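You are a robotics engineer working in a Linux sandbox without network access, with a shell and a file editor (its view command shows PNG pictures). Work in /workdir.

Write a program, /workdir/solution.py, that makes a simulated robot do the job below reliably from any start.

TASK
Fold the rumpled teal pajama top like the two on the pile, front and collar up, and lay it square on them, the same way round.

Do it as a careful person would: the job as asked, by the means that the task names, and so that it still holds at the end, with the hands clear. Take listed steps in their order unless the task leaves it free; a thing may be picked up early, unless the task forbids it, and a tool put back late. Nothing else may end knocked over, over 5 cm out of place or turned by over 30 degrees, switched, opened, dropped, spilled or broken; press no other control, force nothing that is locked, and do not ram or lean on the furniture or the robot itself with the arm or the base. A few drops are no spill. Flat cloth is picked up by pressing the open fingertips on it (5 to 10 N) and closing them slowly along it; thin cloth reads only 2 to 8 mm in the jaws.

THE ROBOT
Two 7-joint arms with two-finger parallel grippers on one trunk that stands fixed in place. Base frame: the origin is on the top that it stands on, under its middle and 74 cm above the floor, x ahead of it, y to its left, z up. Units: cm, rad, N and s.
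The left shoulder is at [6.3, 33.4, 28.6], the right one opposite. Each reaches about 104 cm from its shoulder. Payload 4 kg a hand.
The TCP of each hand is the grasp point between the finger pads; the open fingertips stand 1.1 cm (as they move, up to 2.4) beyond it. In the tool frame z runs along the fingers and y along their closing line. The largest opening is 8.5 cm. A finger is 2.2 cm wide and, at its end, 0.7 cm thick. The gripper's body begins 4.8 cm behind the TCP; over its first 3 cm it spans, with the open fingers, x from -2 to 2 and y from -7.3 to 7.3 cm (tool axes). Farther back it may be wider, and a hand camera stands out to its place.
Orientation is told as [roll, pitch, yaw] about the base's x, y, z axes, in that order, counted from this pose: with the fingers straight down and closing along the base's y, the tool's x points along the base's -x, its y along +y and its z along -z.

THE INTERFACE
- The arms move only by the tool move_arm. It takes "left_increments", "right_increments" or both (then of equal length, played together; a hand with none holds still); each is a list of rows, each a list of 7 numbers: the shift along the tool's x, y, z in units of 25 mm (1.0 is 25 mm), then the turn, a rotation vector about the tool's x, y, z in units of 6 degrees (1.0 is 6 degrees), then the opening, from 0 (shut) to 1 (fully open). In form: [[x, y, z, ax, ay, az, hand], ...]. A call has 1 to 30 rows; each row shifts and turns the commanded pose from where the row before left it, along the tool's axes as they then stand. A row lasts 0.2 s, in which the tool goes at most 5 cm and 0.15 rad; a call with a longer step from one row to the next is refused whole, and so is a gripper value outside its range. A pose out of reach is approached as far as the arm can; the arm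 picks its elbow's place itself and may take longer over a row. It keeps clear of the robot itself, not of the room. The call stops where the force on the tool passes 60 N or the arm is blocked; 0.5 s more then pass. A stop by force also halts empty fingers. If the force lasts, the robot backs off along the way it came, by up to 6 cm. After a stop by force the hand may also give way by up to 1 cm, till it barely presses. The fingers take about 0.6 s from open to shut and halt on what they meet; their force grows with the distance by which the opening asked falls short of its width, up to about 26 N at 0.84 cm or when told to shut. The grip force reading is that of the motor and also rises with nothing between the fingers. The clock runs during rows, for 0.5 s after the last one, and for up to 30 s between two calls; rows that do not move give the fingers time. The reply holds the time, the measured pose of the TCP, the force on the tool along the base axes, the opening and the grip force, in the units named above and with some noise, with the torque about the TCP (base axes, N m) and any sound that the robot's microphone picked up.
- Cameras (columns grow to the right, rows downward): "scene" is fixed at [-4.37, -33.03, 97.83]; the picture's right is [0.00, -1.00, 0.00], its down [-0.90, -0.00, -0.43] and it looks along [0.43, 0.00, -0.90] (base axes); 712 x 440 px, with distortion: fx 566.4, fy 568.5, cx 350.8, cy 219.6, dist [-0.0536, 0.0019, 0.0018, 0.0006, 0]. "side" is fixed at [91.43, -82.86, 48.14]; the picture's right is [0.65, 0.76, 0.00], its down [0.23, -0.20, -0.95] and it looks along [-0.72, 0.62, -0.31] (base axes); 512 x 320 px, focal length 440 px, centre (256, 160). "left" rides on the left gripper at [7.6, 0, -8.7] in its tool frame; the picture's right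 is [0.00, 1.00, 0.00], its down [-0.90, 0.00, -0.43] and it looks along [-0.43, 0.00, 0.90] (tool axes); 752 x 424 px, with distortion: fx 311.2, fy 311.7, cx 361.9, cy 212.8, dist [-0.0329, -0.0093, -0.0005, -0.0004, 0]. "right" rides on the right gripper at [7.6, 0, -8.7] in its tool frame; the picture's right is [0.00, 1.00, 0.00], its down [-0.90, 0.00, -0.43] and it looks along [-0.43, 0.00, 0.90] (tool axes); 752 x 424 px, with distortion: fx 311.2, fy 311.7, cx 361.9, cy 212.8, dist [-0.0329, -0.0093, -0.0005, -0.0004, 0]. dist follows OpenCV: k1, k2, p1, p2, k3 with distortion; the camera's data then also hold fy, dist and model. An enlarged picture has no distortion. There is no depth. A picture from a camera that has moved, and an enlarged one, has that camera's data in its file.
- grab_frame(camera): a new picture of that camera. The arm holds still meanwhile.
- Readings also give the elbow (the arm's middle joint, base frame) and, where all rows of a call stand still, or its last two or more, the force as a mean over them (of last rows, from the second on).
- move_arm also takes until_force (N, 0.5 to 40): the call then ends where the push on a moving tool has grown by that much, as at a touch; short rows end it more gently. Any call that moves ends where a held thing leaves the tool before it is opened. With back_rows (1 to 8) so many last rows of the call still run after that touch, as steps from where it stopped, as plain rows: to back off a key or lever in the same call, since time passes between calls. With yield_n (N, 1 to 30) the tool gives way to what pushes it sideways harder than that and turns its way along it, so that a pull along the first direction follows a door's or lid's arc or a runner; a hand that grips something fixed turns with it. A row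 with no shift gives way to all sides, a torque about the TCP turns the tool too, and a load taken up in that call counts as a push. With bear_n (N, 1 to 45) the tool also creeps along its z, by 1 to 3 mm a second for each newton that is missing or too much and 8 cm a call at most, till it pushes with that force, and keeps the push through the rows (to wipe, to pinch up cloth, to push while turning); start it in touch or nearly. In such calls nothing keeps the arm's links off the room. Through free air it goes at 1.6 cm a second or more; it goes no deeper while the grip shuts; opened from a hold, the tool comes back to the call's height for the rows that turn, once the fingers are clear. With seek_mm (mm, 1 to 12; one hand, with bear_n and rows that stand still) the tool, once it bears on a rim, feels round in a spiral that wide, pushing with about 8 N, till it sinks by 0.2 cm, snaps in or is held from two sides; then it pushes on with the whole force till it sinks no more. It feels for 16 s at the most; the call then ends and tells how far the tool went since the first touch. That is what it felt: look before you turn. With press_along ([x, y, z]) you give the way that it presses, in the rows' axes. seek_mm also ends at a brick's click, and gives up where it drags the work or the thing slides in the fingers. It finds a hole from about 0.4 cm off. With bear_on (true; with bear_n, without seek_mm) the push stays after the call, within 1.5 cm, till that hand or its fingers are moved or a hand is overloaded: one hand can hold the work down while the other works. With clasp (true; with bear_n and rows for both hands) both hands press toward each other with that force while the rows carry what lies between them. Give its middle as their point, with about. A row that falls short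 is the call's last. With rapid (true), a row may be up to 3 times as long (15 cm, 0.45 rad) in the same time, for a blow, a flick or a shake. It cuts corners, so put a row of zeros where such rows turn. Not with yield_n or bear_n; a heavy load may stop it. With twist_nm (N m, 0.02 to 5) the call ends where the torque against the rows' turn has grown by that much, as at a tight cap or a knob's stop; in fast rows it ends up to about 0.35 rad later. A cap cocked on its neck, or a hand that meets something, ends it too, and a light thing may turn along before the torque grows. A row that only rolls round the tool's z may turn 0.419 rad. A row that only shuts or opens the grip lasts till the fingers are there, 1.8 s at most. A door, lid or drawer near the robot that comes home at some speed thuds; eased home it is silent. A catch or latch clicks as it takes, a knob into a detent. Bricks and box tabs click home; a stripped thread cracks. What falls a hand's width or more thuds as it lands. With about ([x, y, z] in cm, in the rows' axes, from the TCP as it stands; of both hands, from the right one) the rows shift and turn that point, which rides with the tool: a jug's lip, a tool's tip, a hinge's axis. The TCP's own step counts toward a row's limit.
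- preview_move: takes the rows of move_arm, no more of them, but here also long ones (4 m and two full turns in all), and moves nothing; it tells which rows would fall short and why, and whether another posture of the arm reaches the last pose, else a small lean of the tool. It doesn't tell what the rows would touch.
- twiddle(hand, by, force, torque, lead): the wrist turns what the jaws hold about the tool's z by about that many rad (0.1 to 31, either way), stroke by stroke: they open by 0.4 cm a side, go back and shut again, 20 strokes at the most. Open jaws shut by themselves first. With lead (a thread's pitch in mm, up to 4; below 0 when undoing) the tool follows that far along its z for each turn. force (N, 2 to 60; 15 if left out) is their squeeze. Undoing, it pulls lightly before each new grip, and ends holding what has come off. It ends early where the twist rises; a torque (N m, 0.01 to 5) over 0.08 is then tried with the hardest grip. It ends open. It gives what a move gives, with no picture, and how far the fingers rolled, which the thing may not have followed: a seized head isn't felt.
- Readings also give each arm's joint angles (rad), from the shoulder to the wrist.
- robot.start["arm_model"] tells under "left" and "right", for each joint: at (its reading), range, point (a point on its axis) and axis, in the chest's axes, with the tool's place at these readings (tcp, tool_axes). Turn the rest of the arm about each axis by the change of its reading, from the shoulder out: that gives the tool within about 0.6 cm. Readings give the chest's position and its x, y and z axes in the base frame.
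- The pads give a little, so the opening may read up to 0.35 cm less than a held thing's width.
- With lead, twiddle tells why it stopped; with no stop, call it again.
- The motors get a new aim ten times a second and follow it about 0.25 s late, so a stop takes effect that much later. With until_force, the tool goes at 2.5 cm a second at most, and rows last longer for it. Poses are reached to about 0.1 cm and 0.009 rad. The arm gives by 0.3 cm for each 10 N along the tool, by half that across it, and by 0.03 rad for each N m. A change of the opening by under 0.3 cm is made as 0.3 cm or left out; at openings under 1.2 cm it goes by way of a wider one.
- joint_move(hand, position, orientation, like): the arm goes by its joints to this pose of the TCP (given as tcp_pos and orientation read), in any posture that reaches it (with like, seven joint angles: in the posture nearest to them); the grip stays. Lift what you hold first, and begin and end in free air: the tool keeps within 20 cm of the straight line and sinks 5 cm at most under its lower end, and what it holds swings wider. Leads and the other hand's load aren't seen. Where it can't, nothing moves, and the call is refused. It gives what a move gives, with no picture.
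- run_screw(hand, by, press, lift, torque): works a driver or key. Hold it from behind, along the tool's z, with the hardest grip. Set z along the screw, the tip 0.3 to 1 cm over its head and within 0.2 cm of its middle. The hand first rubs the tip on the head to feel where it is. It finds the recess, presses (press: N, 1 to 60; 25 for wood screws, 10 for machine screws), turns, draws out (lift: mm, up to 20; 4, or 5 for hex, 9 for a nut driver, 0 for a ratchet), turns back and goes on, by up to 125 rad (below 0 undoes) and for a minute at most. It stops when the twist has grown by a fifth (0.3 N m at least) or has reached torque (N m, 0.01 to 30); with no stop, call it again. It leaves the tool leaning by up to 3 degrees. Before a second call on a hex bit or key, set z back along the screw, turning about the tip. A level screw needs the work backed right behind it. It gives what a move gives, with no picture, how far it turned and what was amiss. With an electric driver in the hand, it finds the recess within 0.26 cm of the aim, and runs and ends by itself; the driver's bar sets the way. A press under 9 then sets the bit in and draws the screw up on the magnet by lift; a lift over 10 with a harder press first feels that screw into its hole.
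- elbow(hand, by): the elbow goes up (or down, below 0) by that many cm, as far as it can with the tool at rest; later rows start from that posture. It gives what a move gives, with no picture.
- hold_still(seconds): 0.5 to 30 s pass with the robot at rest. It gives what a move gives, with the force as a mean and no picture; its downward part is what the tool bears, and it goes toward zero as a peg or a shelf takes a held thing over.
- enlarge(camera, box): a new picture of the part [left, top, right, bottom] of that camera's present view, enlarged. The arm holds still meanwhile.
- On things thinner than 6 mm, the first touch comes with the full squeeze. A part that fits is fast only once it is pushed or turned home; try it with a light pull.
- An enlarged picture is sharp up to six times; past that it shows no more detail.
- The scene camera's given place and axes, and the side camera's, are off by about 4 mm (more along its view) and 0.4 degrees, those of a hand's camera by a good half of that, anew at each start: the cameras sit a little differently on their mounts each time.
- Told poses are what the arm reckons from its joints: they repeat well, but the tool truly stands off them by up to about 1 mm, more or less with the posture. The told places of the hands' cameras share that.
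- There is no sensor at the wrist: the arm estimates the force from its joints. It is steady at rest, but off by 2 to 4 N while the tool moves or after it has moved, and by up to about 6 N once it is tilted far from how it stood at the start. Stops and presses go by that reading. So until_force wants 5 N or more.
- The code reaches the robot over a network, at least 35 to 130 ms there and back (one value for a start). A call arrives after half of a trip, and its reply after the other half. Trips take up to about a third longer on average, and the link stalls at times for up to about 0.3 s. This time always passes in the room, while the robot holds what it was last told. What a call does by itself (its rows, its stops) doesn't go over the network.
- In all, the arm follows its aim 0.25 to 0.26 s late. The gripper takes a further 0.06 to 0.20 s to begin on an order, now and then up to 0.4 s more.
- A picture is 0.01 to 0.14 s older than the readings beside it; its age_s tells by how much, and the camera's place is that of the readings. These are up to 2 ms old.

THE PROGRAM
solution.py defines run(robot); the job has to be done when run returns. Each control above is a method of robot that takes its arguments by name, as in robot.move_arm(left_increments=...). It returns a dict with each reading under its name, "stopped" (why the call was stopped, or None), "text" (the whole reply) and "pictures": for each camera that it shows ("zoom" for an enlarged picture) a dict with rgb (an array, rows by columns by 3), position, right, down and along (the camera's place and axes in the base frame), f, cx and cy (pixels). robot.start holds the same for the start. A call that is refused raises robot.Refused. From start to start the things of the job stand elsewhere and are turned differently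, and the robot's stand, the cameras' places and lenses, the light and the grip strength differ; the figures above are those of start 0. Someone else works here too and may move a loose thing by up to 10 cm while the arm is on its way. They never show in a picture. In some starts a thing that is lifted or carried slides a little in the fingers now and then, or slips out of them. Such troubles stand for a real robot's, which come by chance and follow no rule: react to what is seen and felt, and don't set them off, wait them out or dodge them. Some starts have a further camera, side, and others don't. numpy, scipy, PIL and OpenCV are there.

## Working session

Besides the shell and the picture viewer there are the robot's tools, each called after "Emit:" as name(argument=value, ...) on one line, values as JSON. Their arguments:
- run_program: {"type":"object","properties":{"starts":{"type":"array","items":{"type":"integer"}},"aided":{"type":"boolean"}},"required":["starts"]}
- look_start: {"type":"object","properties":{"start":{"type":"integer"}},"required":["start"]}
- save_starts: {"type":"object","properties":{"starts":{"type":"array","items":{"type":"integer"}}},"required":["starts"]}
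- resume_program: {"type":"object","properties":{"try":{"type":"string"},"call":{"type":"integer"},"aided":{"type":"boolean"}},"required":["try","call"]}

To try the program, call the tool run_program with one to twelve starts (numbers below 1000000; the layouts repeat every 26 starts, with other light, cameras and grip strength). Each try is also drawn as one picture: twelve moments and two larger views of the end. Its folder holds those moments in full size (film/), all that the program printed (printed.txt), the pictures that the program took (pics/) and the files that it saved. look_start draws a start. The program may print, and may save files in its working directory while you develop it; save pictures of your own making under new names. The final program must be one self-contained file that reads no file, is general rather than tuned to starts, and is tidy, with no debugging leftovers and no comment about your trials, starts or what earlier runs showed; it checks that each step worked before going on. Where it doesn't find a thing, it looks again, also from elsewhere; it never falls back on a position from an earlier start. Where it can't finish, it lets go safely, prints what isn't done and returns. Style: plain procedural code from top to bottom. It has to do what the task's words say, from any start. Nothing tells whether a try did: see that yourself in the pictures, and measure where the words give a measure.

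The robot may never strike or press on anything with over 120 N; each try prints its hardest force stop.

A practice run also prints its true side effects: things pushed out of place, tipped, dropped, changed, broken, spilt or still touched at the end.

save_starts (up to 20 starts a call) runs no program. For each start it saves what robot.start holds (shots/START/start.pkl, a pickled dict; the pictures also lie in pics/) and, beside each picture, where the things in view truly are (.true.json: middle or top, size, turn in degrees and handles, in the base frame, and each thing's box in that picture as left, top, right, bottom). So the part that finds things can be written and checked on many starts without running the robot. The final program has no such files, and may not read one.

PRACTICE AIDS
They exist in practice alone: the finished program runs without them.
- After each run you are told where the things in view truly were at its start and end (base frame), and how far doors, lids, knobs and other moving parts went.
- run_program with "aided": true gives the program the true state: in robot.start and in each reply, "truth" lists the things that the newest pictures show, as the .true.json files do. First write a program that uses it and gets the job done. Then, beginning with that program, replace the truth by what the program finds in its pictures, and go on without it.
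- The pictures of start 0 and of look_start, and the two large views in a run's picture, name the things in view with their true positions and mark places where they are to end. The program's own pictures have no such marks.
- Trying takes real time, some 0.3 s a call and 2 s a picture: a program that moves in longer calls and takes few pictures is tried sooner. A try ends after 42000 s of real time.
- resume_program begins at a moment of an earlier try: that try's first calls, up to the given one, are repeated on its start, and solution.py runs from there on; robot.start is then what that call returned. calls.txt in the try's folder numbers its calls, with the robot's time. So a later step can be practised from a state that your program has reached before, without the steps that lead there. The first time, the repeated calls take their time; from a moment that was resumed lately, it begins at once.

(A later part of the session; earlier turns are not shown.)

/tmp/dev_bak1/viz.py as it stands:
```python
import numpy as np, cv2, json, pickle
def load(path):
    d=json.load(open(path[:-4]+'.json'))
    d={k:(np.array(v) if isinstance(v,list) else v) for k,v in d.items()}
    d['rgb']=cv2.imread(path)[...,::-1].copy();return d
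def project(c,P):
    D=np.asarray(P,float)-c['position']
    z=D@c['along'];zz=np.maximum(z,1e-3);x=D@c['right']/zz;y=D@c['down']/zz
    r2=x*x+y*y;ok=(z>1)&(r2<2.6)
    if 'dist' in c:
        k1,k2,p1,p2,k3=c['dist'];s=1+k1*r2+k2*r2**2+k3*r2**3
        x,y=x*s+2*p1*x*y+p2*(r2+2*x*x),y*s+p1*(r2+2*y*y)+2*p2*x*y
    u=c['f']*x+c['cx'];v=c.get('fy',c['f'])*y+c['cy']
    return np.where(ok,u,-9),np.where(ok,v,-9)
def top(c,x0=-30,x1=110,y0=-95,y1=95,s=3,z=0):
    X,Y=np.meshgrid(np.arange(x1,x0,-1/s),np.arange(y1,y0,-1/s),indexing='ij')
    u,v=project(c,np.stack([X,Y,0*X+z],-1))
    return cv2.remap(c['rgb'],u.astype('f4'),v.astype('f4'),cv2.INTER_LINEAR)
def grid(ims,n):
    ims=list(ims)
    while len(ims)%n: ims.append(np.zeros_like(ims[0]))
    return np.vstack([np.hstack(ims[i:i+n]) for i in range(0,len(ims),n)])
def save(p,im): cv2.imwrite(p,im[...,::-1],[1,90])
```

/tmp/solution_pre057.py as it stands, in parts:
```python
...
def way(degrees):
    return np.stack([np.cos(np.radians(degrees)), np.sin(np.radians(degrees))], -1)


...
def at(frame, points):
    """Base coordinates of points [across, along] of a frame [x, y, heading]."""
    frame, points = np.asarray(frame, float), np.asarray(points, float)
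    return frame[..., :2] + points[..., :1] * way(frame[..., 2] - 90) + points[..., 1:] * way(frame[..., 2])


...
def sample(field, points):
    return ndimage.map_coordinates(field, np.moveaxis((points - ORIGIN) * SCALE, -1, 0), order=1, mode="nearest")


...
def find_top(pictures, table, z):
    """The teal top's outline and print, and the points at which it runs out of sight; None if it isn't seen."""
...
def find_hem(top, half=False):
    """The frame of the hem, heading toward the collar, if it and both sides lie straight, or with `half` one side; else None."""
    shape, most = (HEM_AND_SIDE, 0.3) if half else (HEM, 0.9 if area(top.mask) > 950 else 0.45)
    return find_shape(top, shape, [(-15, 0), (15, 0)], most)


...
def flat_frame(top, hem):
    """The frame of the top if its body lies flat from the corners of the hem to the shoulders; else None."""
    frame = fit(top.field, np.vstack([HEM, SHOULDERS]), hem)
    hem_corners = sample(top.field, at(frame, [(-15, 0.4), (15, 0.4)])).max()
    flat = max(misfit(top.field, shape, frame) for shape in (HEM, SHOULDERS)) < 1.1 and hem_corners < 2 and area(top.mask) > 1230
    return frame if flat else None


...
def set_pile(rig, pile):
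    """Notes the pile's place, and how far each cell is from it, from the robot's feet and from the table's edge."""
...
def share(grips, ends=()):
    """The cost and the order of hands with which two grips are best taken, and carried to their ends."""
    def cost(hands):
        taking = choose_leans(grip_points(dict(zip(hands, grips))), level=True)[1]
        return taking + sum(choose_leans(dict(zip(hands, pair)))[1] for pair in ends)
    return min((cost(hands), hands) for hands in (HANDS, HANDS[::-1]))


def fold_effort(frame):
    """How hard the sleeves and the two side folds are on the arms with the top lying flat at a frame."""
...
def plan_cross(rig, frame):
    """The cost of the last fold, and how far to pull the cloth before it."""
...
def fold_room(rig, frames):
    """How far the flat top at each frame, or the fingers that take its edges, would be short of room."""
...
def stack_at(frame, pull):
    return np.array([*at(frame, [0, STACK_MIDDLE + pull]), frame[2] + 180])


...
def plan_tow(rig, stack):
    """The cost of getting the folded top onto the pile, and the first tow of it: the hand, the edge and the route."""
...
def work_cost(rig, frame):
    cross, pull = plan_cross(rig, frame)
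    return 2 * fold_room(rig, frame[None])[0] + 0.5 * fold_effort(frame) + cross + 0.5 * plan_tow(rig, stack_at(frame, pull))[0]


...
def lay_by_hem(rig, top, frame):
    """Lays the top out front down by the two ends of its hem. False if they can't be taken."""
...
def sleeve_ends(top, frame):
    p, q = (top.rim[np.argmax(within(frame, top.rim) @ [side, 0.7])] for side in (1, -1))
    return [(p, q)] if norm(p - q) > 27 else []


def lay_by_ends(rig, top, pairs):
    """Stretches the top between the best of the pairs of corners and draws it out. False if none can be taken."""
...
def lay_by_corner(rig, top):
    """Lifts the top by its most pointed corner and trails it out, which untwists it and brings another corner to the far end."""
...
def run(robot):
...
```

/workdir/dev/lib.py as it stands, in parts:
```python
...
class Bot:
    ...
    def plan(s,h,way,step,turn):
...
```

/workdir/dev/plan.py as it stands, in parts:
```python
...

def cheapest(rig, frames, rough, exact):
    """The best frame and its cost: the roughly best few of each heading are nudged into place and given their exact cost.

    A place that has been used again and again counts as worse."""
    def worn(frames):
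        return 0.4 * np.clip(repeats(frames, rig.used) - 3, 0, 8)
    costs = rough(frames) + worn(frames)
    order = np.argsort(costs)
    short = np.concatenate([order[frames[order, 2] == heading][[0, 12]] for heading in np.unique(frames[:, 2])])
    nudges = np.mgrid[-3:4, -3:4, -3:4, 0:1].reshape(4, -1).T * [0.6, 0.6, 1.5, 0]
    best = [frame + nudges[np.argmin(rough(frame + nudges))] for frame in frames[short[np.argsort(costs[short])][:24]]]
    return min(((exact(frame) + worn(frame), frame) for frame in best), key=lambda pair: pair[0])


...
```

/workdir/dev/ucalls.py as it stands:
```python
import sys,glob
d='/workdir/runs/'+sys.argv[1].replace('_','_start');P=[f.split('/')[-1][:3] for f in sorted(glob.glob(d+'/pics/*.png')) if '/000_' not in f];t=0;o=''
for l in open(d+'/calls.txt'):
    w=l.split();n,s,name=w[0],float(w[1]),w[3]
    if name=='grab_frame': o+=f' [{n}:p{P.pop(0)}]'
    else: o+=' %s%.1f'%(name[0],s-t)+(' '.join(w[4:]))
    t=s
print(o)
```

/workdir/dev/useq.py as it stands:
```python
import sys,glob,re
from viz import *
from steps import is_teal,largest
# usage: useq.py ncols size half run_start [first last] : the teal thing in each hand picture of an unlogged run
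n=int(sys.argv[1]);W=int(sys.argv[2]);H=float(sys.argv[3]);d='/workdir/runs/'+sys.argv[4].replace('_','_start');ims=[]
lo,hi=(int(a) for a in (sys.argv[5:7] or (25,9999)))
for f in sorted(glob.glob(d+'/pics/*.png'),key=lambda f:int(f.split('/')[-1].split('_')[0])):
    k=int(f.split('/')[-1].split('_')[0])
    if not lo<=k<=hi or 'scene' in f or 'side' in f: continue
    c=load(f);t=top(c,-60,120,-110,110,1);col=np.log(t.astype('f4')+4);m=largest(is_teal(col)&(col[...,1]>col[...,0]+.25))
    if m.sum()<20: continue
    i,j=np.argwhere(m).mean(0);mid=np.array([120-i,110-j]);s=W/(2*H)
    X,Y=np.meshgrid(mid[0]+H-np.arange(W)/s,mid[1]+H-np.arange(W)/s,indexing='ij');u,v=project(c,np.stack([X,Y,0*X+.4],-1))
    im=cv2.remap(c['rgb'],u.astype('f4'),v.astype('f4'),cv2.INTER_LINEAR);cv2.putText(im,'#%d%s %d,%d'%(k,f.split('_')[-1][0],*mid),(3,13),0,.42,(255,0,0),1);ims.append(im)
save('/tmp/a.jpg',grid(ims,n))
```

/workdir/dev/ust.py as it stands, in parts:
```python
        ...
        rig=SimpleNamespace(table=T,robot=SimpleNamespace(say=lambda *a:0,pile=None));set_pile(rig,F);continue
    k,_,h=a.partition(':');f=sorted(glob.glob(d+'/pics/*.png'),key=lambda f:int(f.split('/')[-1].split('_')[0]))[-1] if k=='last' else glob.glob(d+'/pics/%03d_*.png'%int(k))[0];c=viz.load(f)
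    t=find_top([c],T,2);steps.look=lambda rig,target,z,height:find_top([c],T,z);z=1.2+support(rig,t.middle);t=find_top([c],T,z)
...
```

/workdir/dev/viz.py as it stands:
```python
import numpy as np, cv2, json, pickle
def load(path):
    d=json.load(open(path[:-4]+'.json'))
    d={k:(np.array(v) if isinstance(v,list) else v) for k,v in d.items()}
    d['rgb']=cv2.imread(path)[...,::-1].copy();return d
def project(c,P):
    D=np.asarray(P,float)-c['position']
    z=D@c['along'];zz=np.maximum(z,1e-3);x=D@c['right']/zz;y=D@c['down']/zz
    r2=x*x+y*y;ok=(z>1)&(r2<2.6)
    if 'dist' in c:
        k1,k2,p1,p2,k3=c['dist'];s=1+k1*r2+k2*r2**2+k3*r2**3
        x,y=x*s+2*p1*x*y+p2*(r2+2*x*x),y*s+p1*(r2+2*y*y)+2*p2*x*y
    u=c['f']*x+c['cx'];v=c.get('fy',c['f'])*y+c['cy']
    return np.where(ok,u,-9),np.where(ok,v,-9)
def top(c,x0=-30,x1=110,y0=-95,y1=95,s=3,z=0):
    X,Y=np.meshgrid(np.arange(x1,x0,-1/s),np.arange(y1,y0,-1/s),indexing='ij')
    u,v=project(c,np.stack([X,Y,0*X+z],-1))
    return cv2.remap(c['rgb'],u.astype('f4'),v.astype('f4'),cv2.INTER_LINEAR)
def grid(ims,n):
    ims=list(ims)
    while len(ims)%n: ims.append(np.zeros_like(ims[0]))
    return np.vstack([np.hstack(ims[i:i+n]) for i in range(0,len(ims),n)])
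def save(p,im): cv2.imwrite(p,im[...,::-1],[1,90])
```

View /tmp/a.jpg

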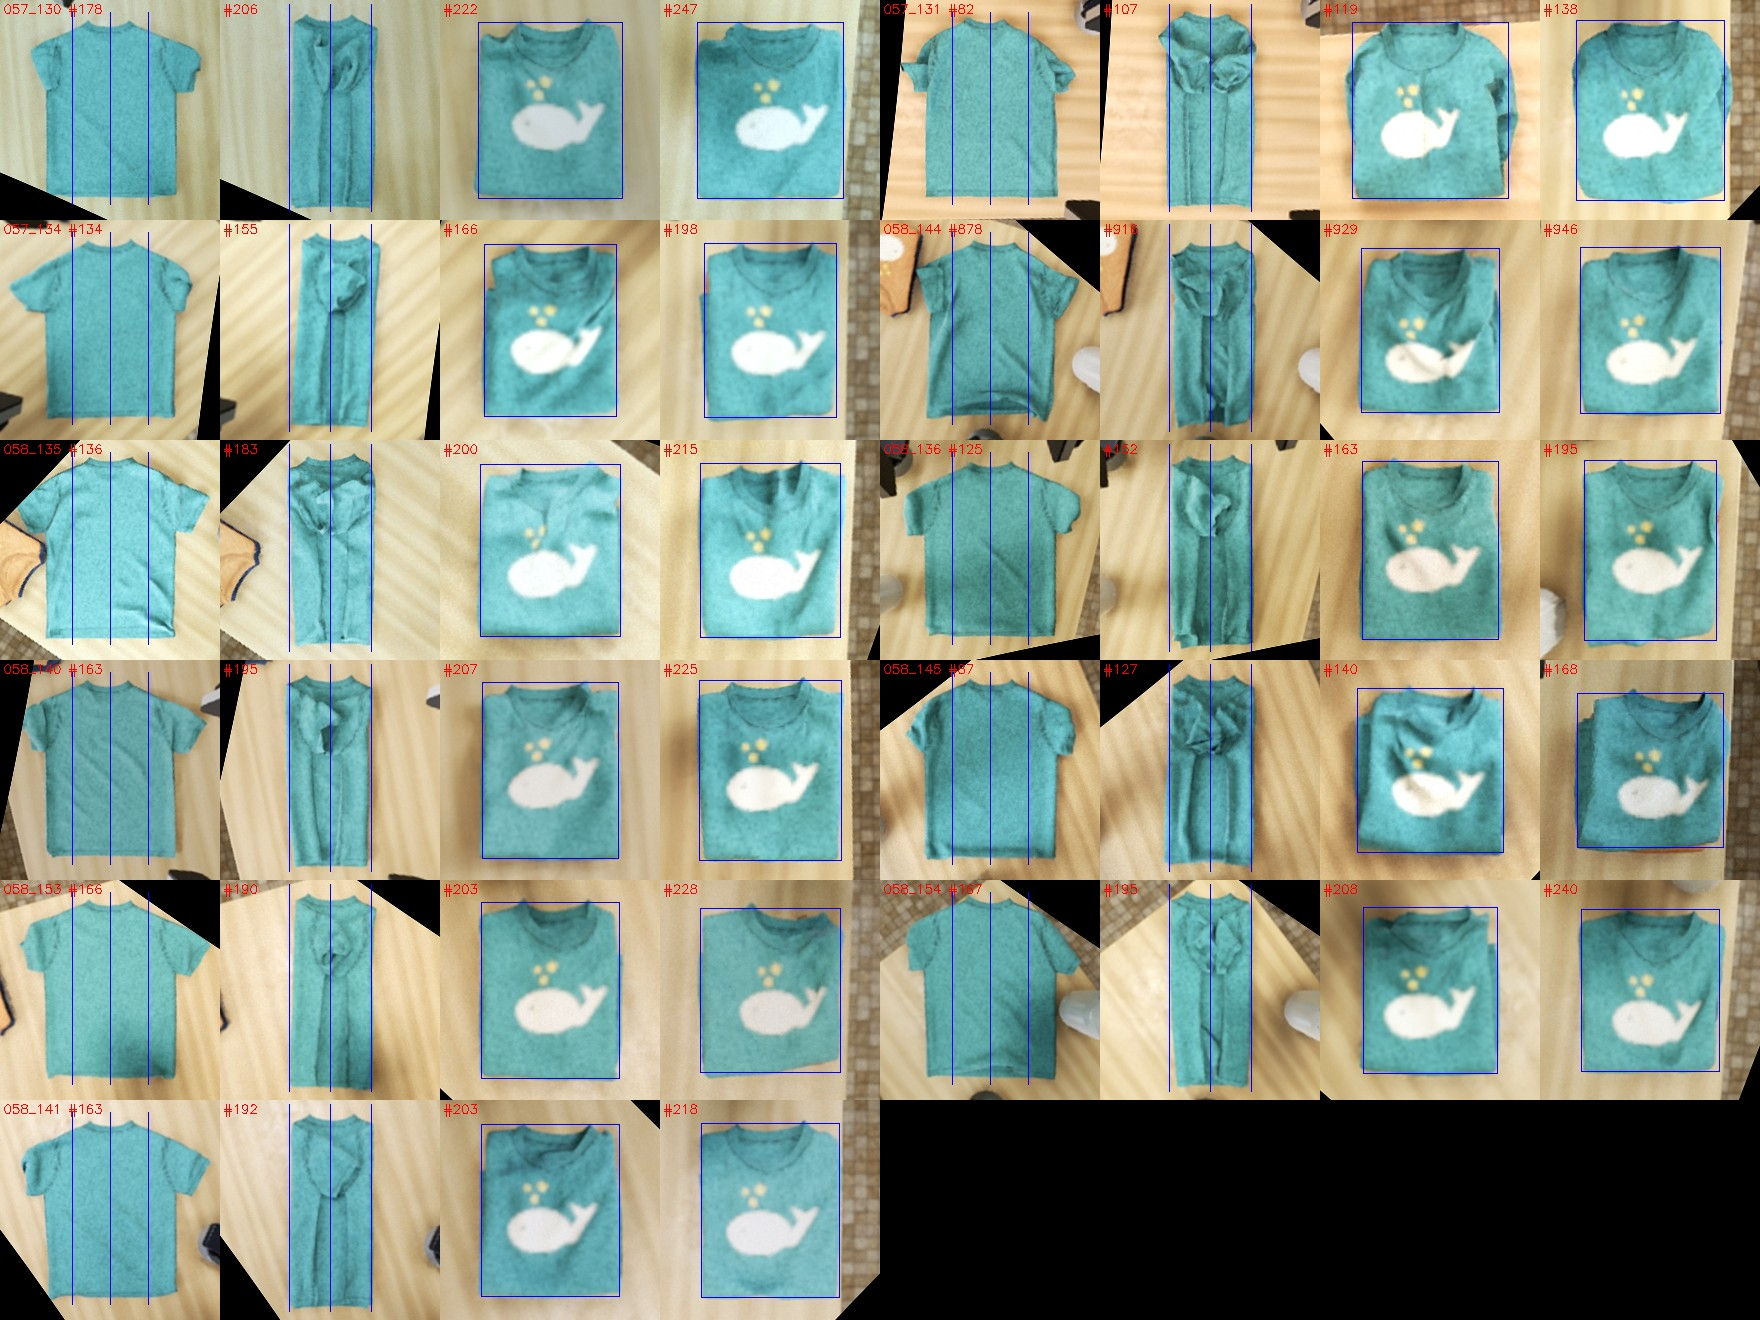

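```bash
cd /workdir/dev; cat > fixed.py <<'E'
import sys,glob
from viz import *
# usage: fixed.py ncols size half x y run_start pic... : pictures of a run from above, about a fixed place
n=int(sys.argv[1]);W=int(sys.argv[2]);H=float(sys.argv[3]);mid=np.array(sys.argv[4:6],float);ims=[]
for a in sys.argv[6:]:
    if '_' in a: d='/workdir/runs/'+a.replace('_','_start');continue
    f=glob.glob(d+'/pics/%03d_*.png'%int(a))[0];c=load(f);s=W/(2*H)
    X,Y=np.meshgrid(mid[0]+H-np.arange(W)/s,mid[1]+H-np.arange(W)/s,indexing='ij');u,v=project(c,np.stack([X,Y,0*X+.4],-1))
    im=cv2.remap(c['rgb'],u.astype('f4'),v.astype('f4'),cv2.INTER_LINEAR);cv2.putText(im,'#'+a,(3,13),0,.5,(255,0,0),1);ims.append(im)
save('/tmp/a.jpg',grid(ims,n))
E
python3 fixed.py 6 290 36 27 -6 058_132 400 419 434 445 455 533 544 555 132 149 165 234 250 281 295 631 645 654 663 678 903 919 936 952; python3 ucalls.py 058_132 | tr ']' '\n' | sed -n '14,22p;40,75p' | tr '\n' ']'
```

```text
 j17.2 j5.3 m1.7 m1.9 m6.7 m5.2 j4.8 j8.0 m1.3 [82:p100] j6.5 j6.7 m1.4 [86:p100] j7.4 j7.5 m0.9 [90:p100] j31.5 j6.2 m1.7 m1.3 m7.6 m6.8 m1.1 j6.3 j7.7 m1.4 [101:p101] j2.1 m1.0 [104:p102] j0.9 m0.9 [107:p102] j3.6 j4.1 m1.7 m1.1 m1.5 j2.8 j4.1 m1.5 [116:p102] j2.0 m0.9 [119:p103] j1.0 m0.9 [122:p103] j32.4 j5.0 m1.7 m1.0 m6.8 m4.6 j7.9 j7.6 m1.3 [237:p113] j6.7 j2.1 m1.4 [241:p114] j3.9 j4.9 m1.7 m1.0 m2.3 j2.2 j3.9 m2.1 [250:p114] j4.7 j2.1 m1.8 m0.9 m1.5 j2.4 j3.9 m1.6 [259:p114] j11.0 j8.2 m1.8 m2.0 m6.6 m3.6 j5.3 j3.3 m1.3 [269:p115] j6.8 j5.3 m1.4 [273:p115] j34.4 j7.6 m1.6 m0.9 m6.8 m6.9 j7.1 j3.7 m1.3 [283:p116] j6.6 j8.4 m1.3 [287:p118] j1.1 m0.9 [290:p118] j21.1 m1.3 j5.9 m1.2 m1.5 j8.8 j2.6 m1.4 [299:p119] j5.7 j7.8 m1.5 [303:p119] j0.9 m0.9 [306:p119] j20.7 m2.0 j6.1 m2.0 m1.1 j9.2 j2.9 m1.5 [315:p120] j6.6 j8.0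 m1.3 [319:p120] j0.9 m0.9 [322:p120] j11.7 j5.4 m1.7 m1.7 m6.7 m5.3 j6.5 j6.2 m1.0 [332:p121] j2.0 j3.2 m1.0 [336:p121] j8.8 j5.0 m1.7 m1.5 m7.9 m4.5 j5.7 j3.3 m1.3 [346:p122] j33.7 j6.7 m1.7 m0.9 m1.6 j6.7 j4.1 m1.6 [355:p122] j32.5 j6.6 m1.7 m1.5 m1.7 j6.6 j4.1 m1.4 [364:p122] j6.2 j3.2 m1.3 [368:p123] j8.3 j4.9 m1.8 m1.5 m6.8 m2.8 j4.9 j3.4 m1.3 [378:p132] j8.3 j5.0 m1.7 m1.5 m6.9 m2.6 j6.4 j5.4 m1.3 [388:p136] j34.2 j7.9 m1.7 m1.0 m6.6 m7.1 j4.8 j7.5 m1.4 [398:p139] j2.1 m0.9 [401:p149] j1.0 m0.9 [404:p152] j3.1 j3.9 m1.8 m0.9 m2.3 j2.6 j4.0 m2.3 [413:p155] j4.9 j2.2 m1.8 m1.0 m1.5 j3.0 j3.8 m1.3 [422:p165] j10.8 j5.7 m1.8 m1.5 m6.6 m3.7 j6.2 j2.6 m1.3 [432:p168] j19.4 j3.4 m1.7 m1.5 m2.3 j4.8 j2.3 m1.5 [441:p171] j16.5 j5.2 m1.8 m1.9 m2.2 j5.6 j2.4 m1.3 [450:p183] j7.0 m1.7 m1.5 m7.3 m5.4 j6.2 j6.2 m1.4 [459:p187] j6.8 j3.5 m1.3 [463:p199] j10.3 j4.3 m1.8 m1.5 m6.8 m3.8 j6.1 j5.8 m1.4 [473:p203] j6.8 j4.0 m1.8 m1.5 m6.9 m5.2 j5.3 j4.5 m1.4 [483:p206] j31.9 j7.5 m1.7 m1.0 m6.9 m7.1 j4.8 j7.5 m1.4 [493:p215]
```

View /tmp/a.jpg

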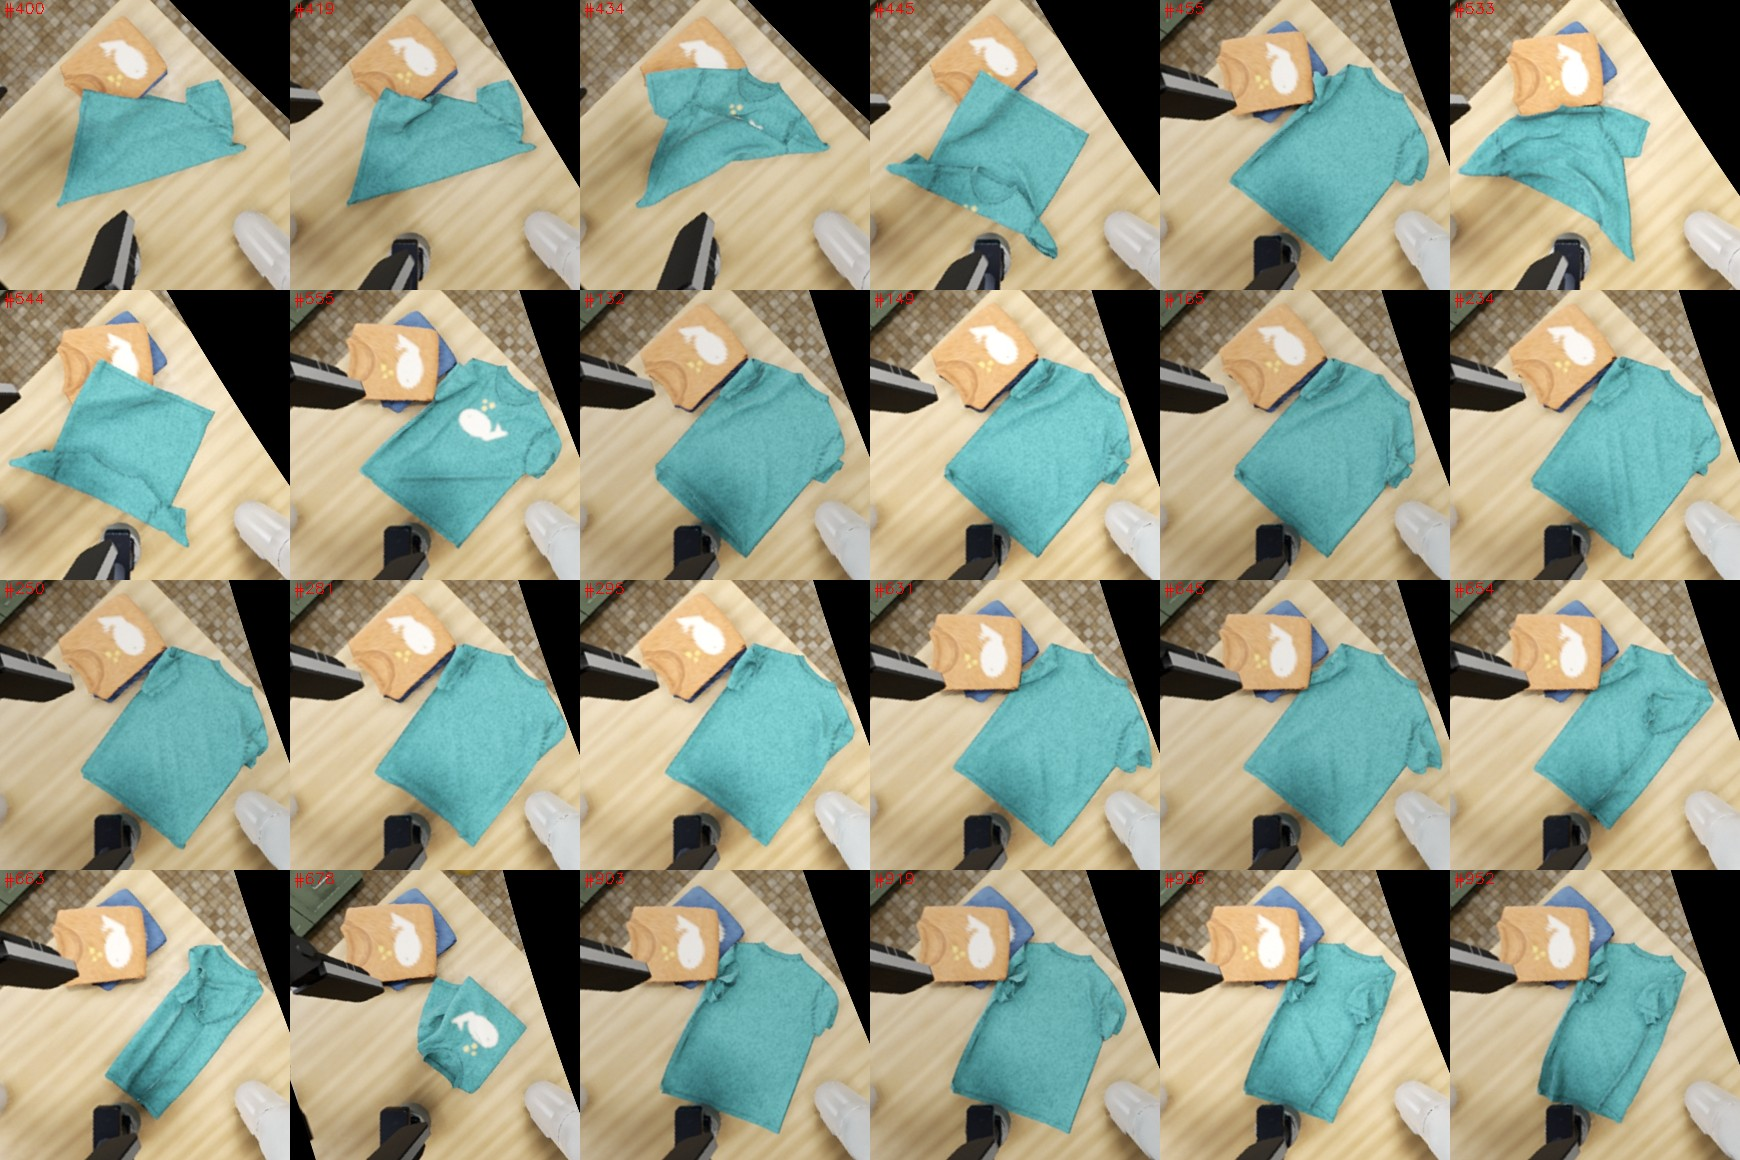

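```bash
cd /workdir/dev; cat t25.py | head -50; cat xh.py; cat res.sh; cat dbg.py | head -70; cat build.py; cat ed.py; grep -n "#dbg" *.py | grep -v "^build" | head -40
```

```text
from mock import *
import mock,sv,tw
class Stop(Exception): pass
for k,call in ((123,107),(123,177),(124,75),(92,291)):
    s=[s for s in sv.S if s['k']==k and s['call']==call][0]
    rig.table=tw.W[k%26][0];set_pile(rig,tw.W[k%26][1]);rig.lifts_left=1;rig.expected=s['top'].middle
    steps.look=lambda *a:find_top([pickle.load(open(f,'rb'))[0] for f in s['files']],rig.table,.4)
    print(k,call,s['P'].tolist());spread_out(rig)
def mkrig(robot,layout):
    spy=Spy(robot)
    T,F=pickle.load(open('/workdir/dev/worlds.pkl','rb'))[layout]
    rig=SimpleNamespace(robot=spy,reply=robot.start,misses=0,missed=[],lifts_left=10,released=[],avoided=[],used=[],good_enough=4,table=T,pose={h:read_pose(robot.start,h,robot.start[h+"_finger_gap"]) for h in HANDS})
    set_pile(rig,F);return rig
def state(rig):
    top=search(rig);frame=find_hem(top)
    note(rig,"STATE mid",top.middle,0.5,"area",area(top.mask),"hem",frame,*([] if frame is None else ["misfit",misfit(top.field,HEM,frame),misfit(top.field,SHOULDERS,frame),"reach",within(frame,top.rim)[:,0].min(),within(frame,top.rim)[:,0].max()]))
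    return top,frame
def counter():
    n=int(open('/tmp/count').read());open('/tmp/count','w').write(str(n+1));return n
def side_pic(rig,name,p):
    hand=min(HANDS,key=lambda h:norm(SHOULDER[h][:2]-p[:2]))
    import viz
    if 'side' in CAM:
        u,v=viz.project(CAM['side'],np.array([*p[:2],4.]))
        cv2.imwrite(name+'.jpg',rig.robot._r.enlarge(camera='side',box=[int(np.clip(u-100,0,310)),int(np.clip(v-60,0,199)),int(np.clip(u+100,200,511)),int(np.clip(v+60,120,319))])['pictures']['zoom']['rgb'][...,::-1])
#!/bin/bash
python3 seq.py 4 400 30 "$@"; python3 addside.py "${@%%:*}"
for g in "$@"; do g=${g%%:*}; for d in /workdir/runs/${g/_/_start}; do ./notes.sh $(basename $d); grep pic $d/log.txt | sed -E 's/(#[0-9]+).*open(.*) top(.*)/\1\2\3/' | tr '\n' ' '; echo; done; done
import time,pickle,os
import numpy as np
from types import SimpleNamespace
np.set_printoptions(suppress=True,linewidth=200)
class Spy:
    """wraps the robot, logs calls"""
    def __init__(s,robot):
        s._r=robot;s.log=open('log.txt','a');s.start=robot.start;s.Refused=robot.Refused;s.truth=robot.start.get('truth');s.t=robot.start.get('time',0) or 0;s.n=0;s.k=0;s.pile=None;s.seen(robot.start)
    def say(s,*a): print(*a,file=s.log,flush=True)
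    def seen(s,r):
        s.truth=r.get('truth') or s.truth
        for t in s.truth or []:
            if t['name'].startswith('folded') and t['centre'][2]>2: s.pile=t
    def shirt(s):
        for t in s.truth or []:
            if t['name'].startswith('teal'): return t
    def __getattr__(s,name):
        f=getattr(s._r,name)
        def g(**kw):
            t=time.time()
            try: r=f(**kw)
            except s.Refused as e: s.say('REFUSED',name,e);raise
            s.seen(r)
            if name=='preview_move': return r
            s.k+=1
            if name in('grab_frame','enlarge'):
                s.n+=1;c=list(r['pictures'].values())[0];T=s.shirt();pickle.dump((c,T),open(f"p{s.n:02d}_{kw['camera']}.pkl",'wb'))
                s.say(f"#{s.k} pic p{s.n:02d} {kw['camera']}",*([T['own_corners'],'neck',T['neck'],'open',T['lies_open'],'top',T['top_z']] if T else []));return r
            hs=[h for h in('left','right') if h+'_increments' in kw or kw.get('hand')==h]
            n=len(kw.get(hs[0]+'_increments',[])) if hs else 0
            s.say(f"#{s.k} {name} t={r['time']:.1f} (+{r['time']-s.t:.1f}, {n} rows) real {time.time()-t:.0f}s",r['stopped'] or '');s.t=r['time']
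            for h in hs: s.say('    ',h[0],r[h+'_tcp_pos'],np.degrees(r[h+'_orientation']).round(),'F',r[h+'_force'],'gap',r[h+'_finger_gap'],r[h+'_grasp_force'],'q',np.round(r[h+'_joint angles'],1))
            for l in r['text'].split('\n'):
                if not l.startswith(('left_','right_','time','chest')) and 'joints allow a turn' not in l: s.say('     !',l[:250])
            return r
        return g
def startno(): return int(os.getcwd().split('start')[-1].split('_')[0])
import sys,re
mode=sys.argv[1] if len(sys.argv)>1 else 'dev'
parts=[]
for n in ('core','see','act','plan','steps'):
    s=open(f'/workdir/dev/{n}.py').read()
    if '#---\n' in s: s=s.split('#---\n',1)[1]
    if mode=='final': s='\n'.join(l for l in s.split('\n') if '#dbg' not in l)
    parts.append(s.strip('\n'))
out='\n\n\n'.join(parts)+'\n'
if mode!='final':
    out+='''

import sys; sys.path.insert(0,'/workdir/dev')
from dbg import *
_run=run
def run(robot): _run(Spy(robot))
'''
    if len(sys.argv)>2: out+=open(sys.argv[2]).read()
open('/workdir/solution.py','w').write(out);compile(out,'s','exec');print(len(out.split('\n')),'lines')
def sub(f,*pairs):
    s=open(f).read()
    for a,b in pairs:
        assert s.count(a)==1,(f,s.count(a),a)
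        s=s.replace(a,b)
    open(f,'w').write(s)
def swap(f,name,text):
    import re
    s=open(f).read();m=re.search(r'^def %s\(.*?(?=\n\n\n|\n*\Z)'%name,s,re.S|re.M);assert m,name
    open(f,'w').write(s[:m.start()]+text.strip('\n')+s[m.end():])
act.py:99:        note(rig, "MISS", [rig.reply[h + "_finger_gap"] for h in grips])  #dbg
act.py:101:    note(rig, "FAILED PINCH")  #dbg
act.py:134:    note(rig, "CUT SHORT", [holds(rig, h) for h in paths])  #dbg
core.py:224:def note(rig, *a):  #dbg
core.py:225:    rig.robot.say(">>", *[np.round(x, 2) if isinstance(x, (float, np.ndarray)) else x for x in a])  #dbg
steps.py:20:        note(rig, "pile", near, pile, rig.robot.pile)  #dbg
steps.py:52:    note(rig, "lay", {h: g[0] for h, g in grips.items()}, frame, list(across.values()), hang, "turn", np.array(list(turns.values())))  #dbg
steps.py:93:            note(rig, "hem option", hands, flip, taking, cost, place)  #dbg
steps.py:176:        note(rig, "STATE mid", top.middle, 0.5, "area", area(top.mask), "hem", hem, *([] if hem is None else ["misfit", misfit(top.field, HEM, hem), misfit(top.field, SHOULDERS, hem), "reach", shorter_sleeve(top, hem), "print", shows_print(top, hem, WHALE), "flat", flat is not None, placed]))  #dbg
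steps.py:185:        note(rig, "chest", chest, "hem", hem)  #dbg
steps.py:229:    note(rig, "side", side, hem_a, hem_b, cuff_a, cuff_b, slant)  #dbg
steps.py:251:            note(rig, "cross", pull)  #dbg
steps.py:265:        note(rig, "FOLDED mid", top.middle, 0.6, folded, frame, *[-sample(top.field, at(frame, side_edge(s, folded)))[::9] for s in (1, -1)])  #dbg
steps.py:287:    note(rig, "STACK mid", top.middle, z, frame, size, "out", sticking_out, "on pile", within(rig.pile, frame[:2]), nearest(frame[2] - rig.pile[2], 0, 360), "collar", collar)  #dbg
steps.py:348:    note(rig, "square", amount, within(stack.frame, grip[0]))  #dbg
steps.py:363:        note(rig, "error", error, rig.robot.pile)  #dbg
steps.py:366:            note(rig, "tow", _, hand, edge, route.ravel())  #dbg
```

```bash
cd /workdir/dev; python3 useq.py 9 190 30 058_145 60 200; cp /tmp/a.jpg /tmp/b.jpg;  python3 useq.py 9 190 30 058_155 60 200; python3 -c "
import cv2,numpy as np
cv2.imwrite('/tmp/a.jpg',np.vstack([cv2.imread('/tmp/b.jpg'),cv2.imread('/tmp/a.jpg')]))"
```

```text
(no output)
```

View /tmp/a.jpg

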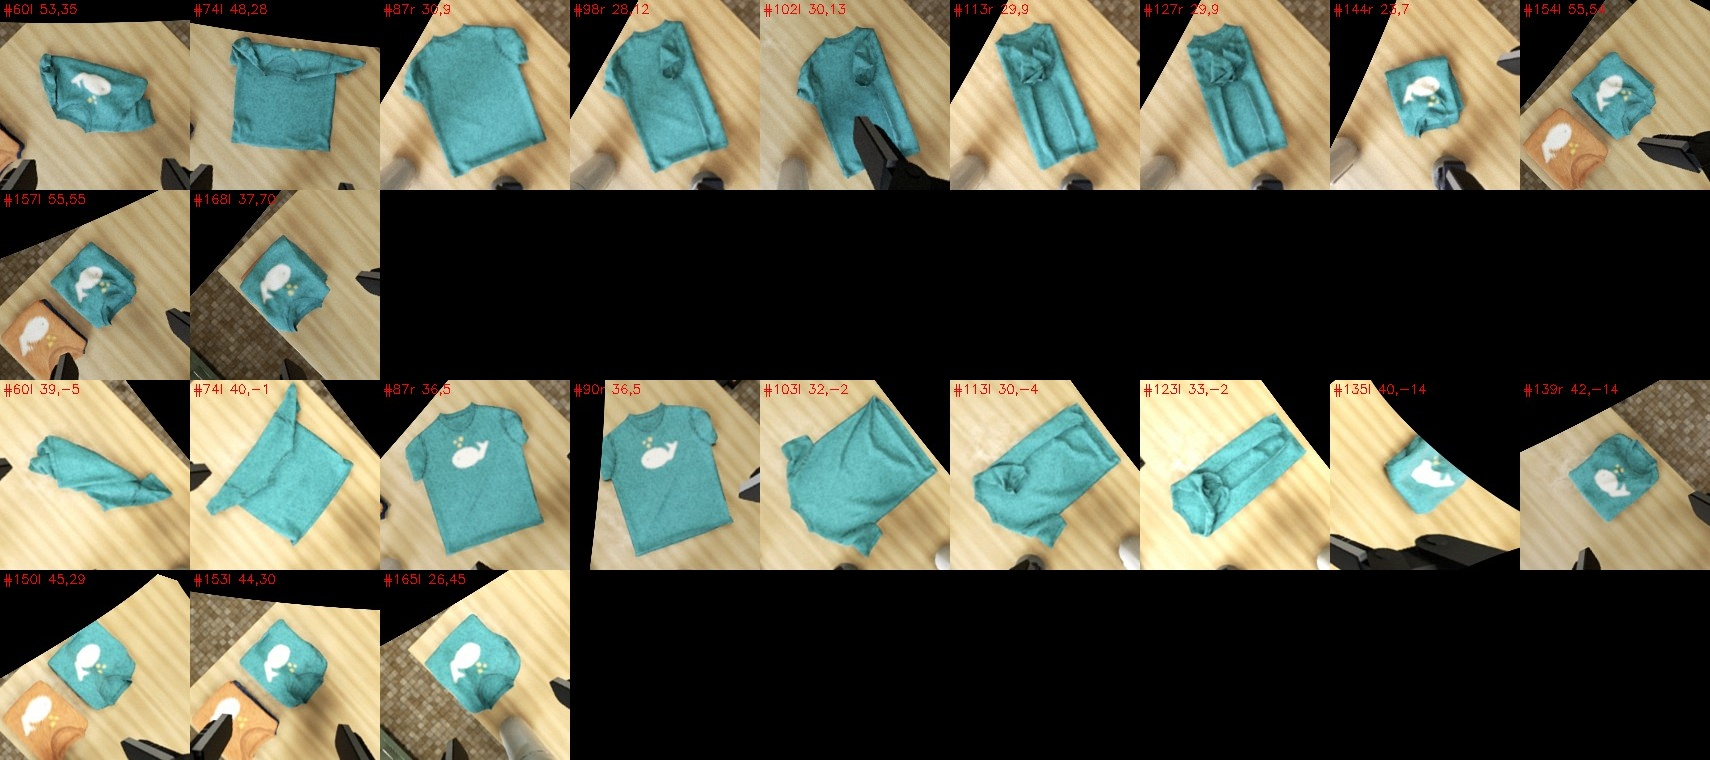

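```bash
cd /workdir/dev; cat mock.py | head -40
```

```text
import pickle,glob,time
import steps
from steps import *
np.set_printoptions(suppress=True,linewidth=200,precision=1)
class Fake:
    class Refused(Exception): pass
    pile=None
    def __init__(s):
        s.P={'left':np.array([30,40,35.]),'right':np.array([30,-40,35.])};s.R={h:DOWN.copy() for h in HANDS};s.g={h:8.5 for h in HANDS};s.start=s.reply();s.rows=0
    def say(s,*a): print(*a)
    def reply(s):
        r={'stopped':None,'text':''}
        for h in HANDS: r.update({h+'_tcp_pos':s.P[h],h+'_orientation':Rotation.from_matrix(s.R[h]@DOWN).as_euler('xyz'),h+'_finger_gap':max(s.g[h],.4),h+'_grasp_force':20,h+'_joint angles':[0]*7})
        return r
    def joint_move(s,hand,position,orientation,like): s.P[hand]=np.array(position);s.R[hand]=Rotation.from_euler('xyz',orientation).as_matrix()@DOWN;return s.reply()
    def move_arm(s,**k):
        for n,rows in k.items():
            h=n.split('_')[0];assert len(rows)<=30
            for r in rows:
                assert norm(r[:3])*2.5<=5 and norm(r[3:6])*6<=8.6,r
                s.P[h]=s.P[h]+s.R[h]@r[:3]*2.5;s.R[h]=s.R[h]@Rotation.from_rotvec(np.array(r[3:6])*6,degrees=True).as_matrix();s.g[h]=r[6]*8.5
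        s.rows+=len(rows);return s.reply()
T,F=pickle.load(open('/workdir/dev/worlds.pkl','rb'))[1]
robot=Fake();rig=SimpleNamespace(robot=robot,reply=robot.start,misses=0,missed=[],released=[],avoided=[],used=[],stretches=0,good_enough=4,table=T,pose={h:read_pose(robot.start,h,8.5) for h in HANDS});set_pile(rig,F)
def top_of(f,z=.4): return find_top([pickle.load(open(glob.glob('/workdir/runs/'+f)[0],'rb'))[0]],T,z)
def timed(name,f,*a):
    t=time.time();robot.rows=0;r=f(rig,*a);print('==',name,r,'%.1fs'%(time.time()-t),robot.rows,'rows');return r
if __name__=='__main__':
    timed('corner',lay_by_corner,top_of('017_start1/p06*') or top_of('017_start1/p05*'))
    rig.released=[];t=top_of('009_start1/p01*');timed('ends',lay_by_ends,t,far_corners(rig,t))
    t=top_of('009_start18/p02*');timed('hem',lay_by_hem,t,find_hem(t));timed('sleeves',lay_by_ends,t,sleeve_ends(t,find_hem(t)))
    t=top_of('010_start18/p03*');fr=find_hem(t)
    for s in (1,-1): timed('side',fold_side,t,fr,s)
    for p in (0,8): timed('cross',fold_across,t,fr,p);print(within(fr,rig.pose['left'][:2]))
    steps.look=lambda *a:top_of('015_start18/p02*',1.5)
    S=see_stack(rig,stack_at(fr,0));c,h,e,route=plan_tow(rig,S.frame);timed('tow',tow,S,h,e,route);timed('sq',square_up,S);print(F,within(F,rig.pose[h][:2]))
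    robot.grab_frame=lambda camera:{'pictures':{camera:None}};timed('snap',snap,np.array([-14,-7.]));print(rig.pose)
```

```bash
cd /workdir/dev; cat > t26.py <<'E'
from mock import *
import mock,viz,sys
W=pickle.load(open('worlds.pkl','rb'))
def utop(run,*ks,z=.4): return find_top([viz.load(glob.glob('/workdir/runs/%s/pics/%03d_*.png'%(run.replace('_','_start'),k))[0]) for k in ks],rig.table,z)
def world(k): rig.table=W[k][0];set_pile(rig,W[k][1])
if __name__=='__main__':
    world(2)
    import act,plan
    _play=act.play
    def play(rig,poses):
        print('   play',{h:p[-1] for h,p in poses.items()});return _play(rig,poses)
    act.play=play
    _ch=plan.cheapest
    def ch(*a):
        r=_ch(*a);print('   cheapest',r);return r
    plan.cheapest=ch
    for k in (96,445,544):
        t=utop('058_132',k);lay_by_hem(rig,t,find_hem(t))
    act.play=_play
    for k in (165,259,305):
        t=utop('058_132',k);f=flat_frame(t,find_hem(t));print(k,f,'work',work_cost(rig,f),fold_room(rig,f[None]),fold_effort(f));rig.used=[]
        lay_by_ends(rig,t,sleeve_ends(t,f));rig.released=[];lay_by_corner(rig,t)
        for s in (0,3,6,9):
            g=np.array([*at(f,[s,0]),f[2]]);grips=[(at(g,[-a,b]),way(g[2]-90)) for a,b in ((15.4,2.2),(17,31))]
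            c=plan_cross(rig,g);tw=plan_tow(rig,stack_at(g,c[1]))
            print('   shift',s,'left fold',share(grips,[[np.array([*at(g,[-a,b]),2]) for a,b in ((2,2.2),(1,31))]]),'room',sample(rig.finger_room,np.array([p for p,_ in grips])),'cross',c,'tow',tw[:3],
             'drag',share([(at(f,[9.3,b]),way(f[2]+90)) for b in (5,33)],[[np.array([*at(g,[11.3,b]),2]) for b in (5,33)]]))
E
python3 t26.py
```

```text
   cheapest (np.float64(12.858115486920177), array([  6. ,  -3.8, -33. ,  42. ]))
>> hem option ('left', 'right') 1 5.0 12.86 [  6.   -3.8 -33.   42. ]
   cheapest (np.float64(14.375627477192783), array([  9. ,  -0.8, -43. ,  42. ]))
>> hem option ('right', 'left') 1 1.04 14.38 [  9.   -0.8 -43.   42. ]
>> lay {'right': array([ 49.3, -10. ]), 'left': array([39.4, 15.3])} [  9.   -0.8 -43.   42. ] [-13.872, 13.872] 43 turn [113.9 113.9]
   play {'right': array([ 48.6, -10.3,   4.3, 113.1,   3. ,   0. ,   0. ]), 'left': array([ 38.6,  15. ,   0.1, 113.1,   3. ,   0. ,   0. ])}
   play {'right': array([ 47.2, -10.9,   4.3, 113.1,   0. ,   0. ,   0. ]), 'left': array([ 37.3,  14.4,   0.1, 113.1,   0. ,   0. ,   0. ])}
   cheapest (np.float64(13.220295832840968), array([  9. ,  -0.8, -43. ,  42. ]))
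>> hem option ('left', 'right') 1 3.96 13.22 [  9.   -0.8 -43.   42. ]
   cheapest (np.float64(14.342294143859469), array([  9. ,  -0.8, -43. ,  42. ]))
>> hem option ('right', 'left') 1 0.0 14.34 [  9.   -0.8 -43.   42. ]
>> lay {'right': array([ 30.9, -22.7]), 'left': array([44.6,  0.8])} [  9.   -0.8 -43.   42. ] [-13.872, 13.872] 43 turn [167.6 167.6]
   play {'right': array([ 30.2, -22.3,   0.1,  59.5,   3. ,   0. ,   0. ]), 'left': array([43.9,  1.2,  4.3, 59.5,  3. ,  0. ,  0. ])}
   play {'right': array([ 28.9, -21.5,   0.1,  59.5,   0. ,   0. ,   0. ]), 'left': array([42.7,  2. ,  4.3, 59.5,  0. ,  0. ,  0. ])}
   cheapest (np.float64(13.631437265645518), array([  9. ,  -0.8, -43. ,  42. ]))
>> hem option ('left', 'right') 1 3.81 13.63 [  9.   -0.8 -43.   42. ]
   cheapest (np.float64(14.345419143859448), array([  9. ,  -0.8, -43. ,  42. ]))
>> hem option ('right', 'left') 1 0.0 14.35 [  9.   -0.8 -43.   42. ]
>> lay {'right': array([ 33.9, -21. ]), 'left': array([45.3,  3.7])} [  9.   -0.8 -43.   42. ] [-13.872, 13.872] 43 turn [162.3 162.3]
   play {'right': array([ 33.1, -20.6,   0.1,  64.7,   3. ,   0. ,   0. ]), 'left': array([44.6,  4.1,  4.3, 64.7,  3. ,  0. ,  0. ])}
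   play {'right': array([ 31.8, -20. ,   0.1,  64.7,   0. ,   0. ,   0. ]), 'left': array([43.2,  4.7,  4.3, 64.7,  0. ,  0. ,  0. ])}
165 [  7.1   0.7 -40.3] work 12.895159364357312 [4.7] 1.2177138235883782
   cheapest (np.float64(4.340948561798873), array([  7.2, -27.2,  38.5,  45. ]))
   cheapest (np.float64(3.442853596636154), array([  34.2,   -6.8, -135.5,   31. ]))
>> lay {'right': array([ 21.1, -30.8]), 'left': array([ 40.9, -13.3])} [  34.2   -6.8 -135.5   31. ] [np.float64(14.464589388679615), np.float64(-14.464589388679615)] 41 turn [ 56.2 123.6]
   cheapest (np.float64(1.6970553647855608), array([ 10.8, -15.2,  64.5,  57. ]))
>> lay {'left': array([ 34.2, -29.8])} [ 10.8 -15.2  64.5  57. ] [0] 53 turn [-56.5]
   shift 0 left fold (np.float64(0.117), ('left', 'right')) room [11.9  0.5] cross (np.float64(1.0415776895138822), 12) tow (np.float64(3.5352336486806575), 'right', -90) drag (np.float64(0.189), ('left', 'right'))
   shift 3 left fold (np.float64(0.22293590307967898), ('left', 'right')) room [11.3 -1.2] cross (np.float64(1.2186619222933612), 12) tow (np.float64(3.459874215744697), 'right', -90) drag (np.float64(0.2764999999999999), ('left', 'right'))
   shift 6 left fold (np.float64(0.2125), ('left', 'right')) room [8.6 1.8] cross (np.float64(1.2687499999999998), 12) tow (np.float64(3.4398117901578966), 'right', -90) drag (np.float64(0.2764999999999999), ('left', 'right'))
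   shift 9 left fold (np.float64(0.18049999999999994), ('left', 'right')) room [6.  4.7] cross (np.float64(1.5254588581766897), 12) tow (np.float64(3.440416743140535), 'right', -90) drag (np.float64(0.40149999999999997), ('left', 'right'))
259 [  6.   -2.2 -36.6] work 14.453693675562127 [5.7] 0.7620832349354478
   cheapest (np.float64(4.16696099902218), array([  7.2, -27.2,  38.5,  45. ]))
   cheapest (np.float64(3.3301585480318443), array([ 54. , -12.8, 135.5,  45. ]))
>> lay {'right': array([ 22. , -33.5]), 'left': array([ 40.8, -13.5])} [ 54.  -12.8 135.5  45. ] [np.float64(14.98955412577111), np.float64(-14.98955412577111)] 41 turn [-36.7  30.1]
   cheapest (np.float64(1.6970553647855608), array([ 10.8, -15.2,  64.5,  57. ]))
>> lay {'left': array([ 34. , -30.2])} [ 10.8 -15.2  64.5  57. ] [0] 53 turn [-64.7]
   shift 0 left fold (np.float64(0.12981988124259586), ('left', 'right')) room [11.5 -0.4] cross (np.float64(1.0223603141540283), 12) tow (np.float64(3.482980351931117), 'right', -90) drag (np.float64(0.1845), ('left', 'right'))
   shift 3 left fold (np.float64(0.11249999999999998), ('left', 'right')) room [ 8.9 -0.3] cross (np.float64(1.151290553226859), 12) tow (np.float64(3.46194294273389), 'right', -90) drag (np.float64(0.1845), ('left', 'right'))
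   shift 6 left fold (np.float64(0.06249999999999998), ('left', 'right')) room [6.4 2.6] cross (np.float64(1.12825), 12) tow (np.float64(3.3292549175091146), 'left', -90) drag (np.float64(0.2719999999999999), ('left', 'right'))
   shift 9 left fold (np.float64(0.175), ('left', 'right')) room [4.1 5.6] cross (np.float64(1.3697046718332238), 12) tow (np.float64(2.8385363441562035), 'left', -90) drag (np.float64(0.2719999999999999), ('left', 'right'))
305 [  6.8  -3.7 -36.7] work 19.37298259690839 [8.3] 0.53725
   cheapest (np.float64(4.219053730294366), array([  7.2, -27.2,  38.5,  45. ]))
   cheapest (np.float64(3.4414014207669514), array([  34.2,   -6.8, -135.5,   31. ]))
>> lay {'right': array([ 24.5, -35. ]), 'left': array([ 41.5, -14.2])} [  34.2   -6.8 -135.5   31. ] [np.float64(14.66831070623384), np.float64(-14.66831070623384)] 41 turn [ 65.8 118.6]
   cheapest (np.float64(1.6970553647855608), array([ 10.8, -15.2,  64.5,  57. ]))
>> lay {'left': array([ -0.5, -15.7])} [ 10.8 -15.2  64.5  57. ] [0] 53 turn [49.1]
   shift 0 left fold (np.float64(0.04999999999999998), ('left', 'right')) room [11.2 -1. ] cross (np.float64(0.8856176404968151), 8) tow (np.float64(3.3890285743878037), 'right', -90) drag (np.float64(0.09049999999999998), ('left', 'right'))
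   shift 3 left fold (np.float64(0.0125), ('left', 'right')) room [9.1 0.3] cross (np.float64(0.809), 8) tow (np.float64(3.374788580363163), 'right', -90) drag (np.float64(0.153), ('left', 'right'))
   shift 6 left fold (np.float64(0.02499999999999999), ('left', 'right')) room [6.8 3.2] cross (np.float64(1.129), 12) tow (np.float64(2.7628000360586853), 'left', -90) drag (np.float64(0.1655), ('left', 'right'))
   shift 9 left fold (np.float64(0.09049999999999998), ('left', 'right')) room [4.7 6.2] cross (np.float64(1.2032500000000002), 12) tow (np.float64(2.5227798791991454), 'left', -90) drag (np.float64(0.3181823330787613), ('left', 'right'))
```

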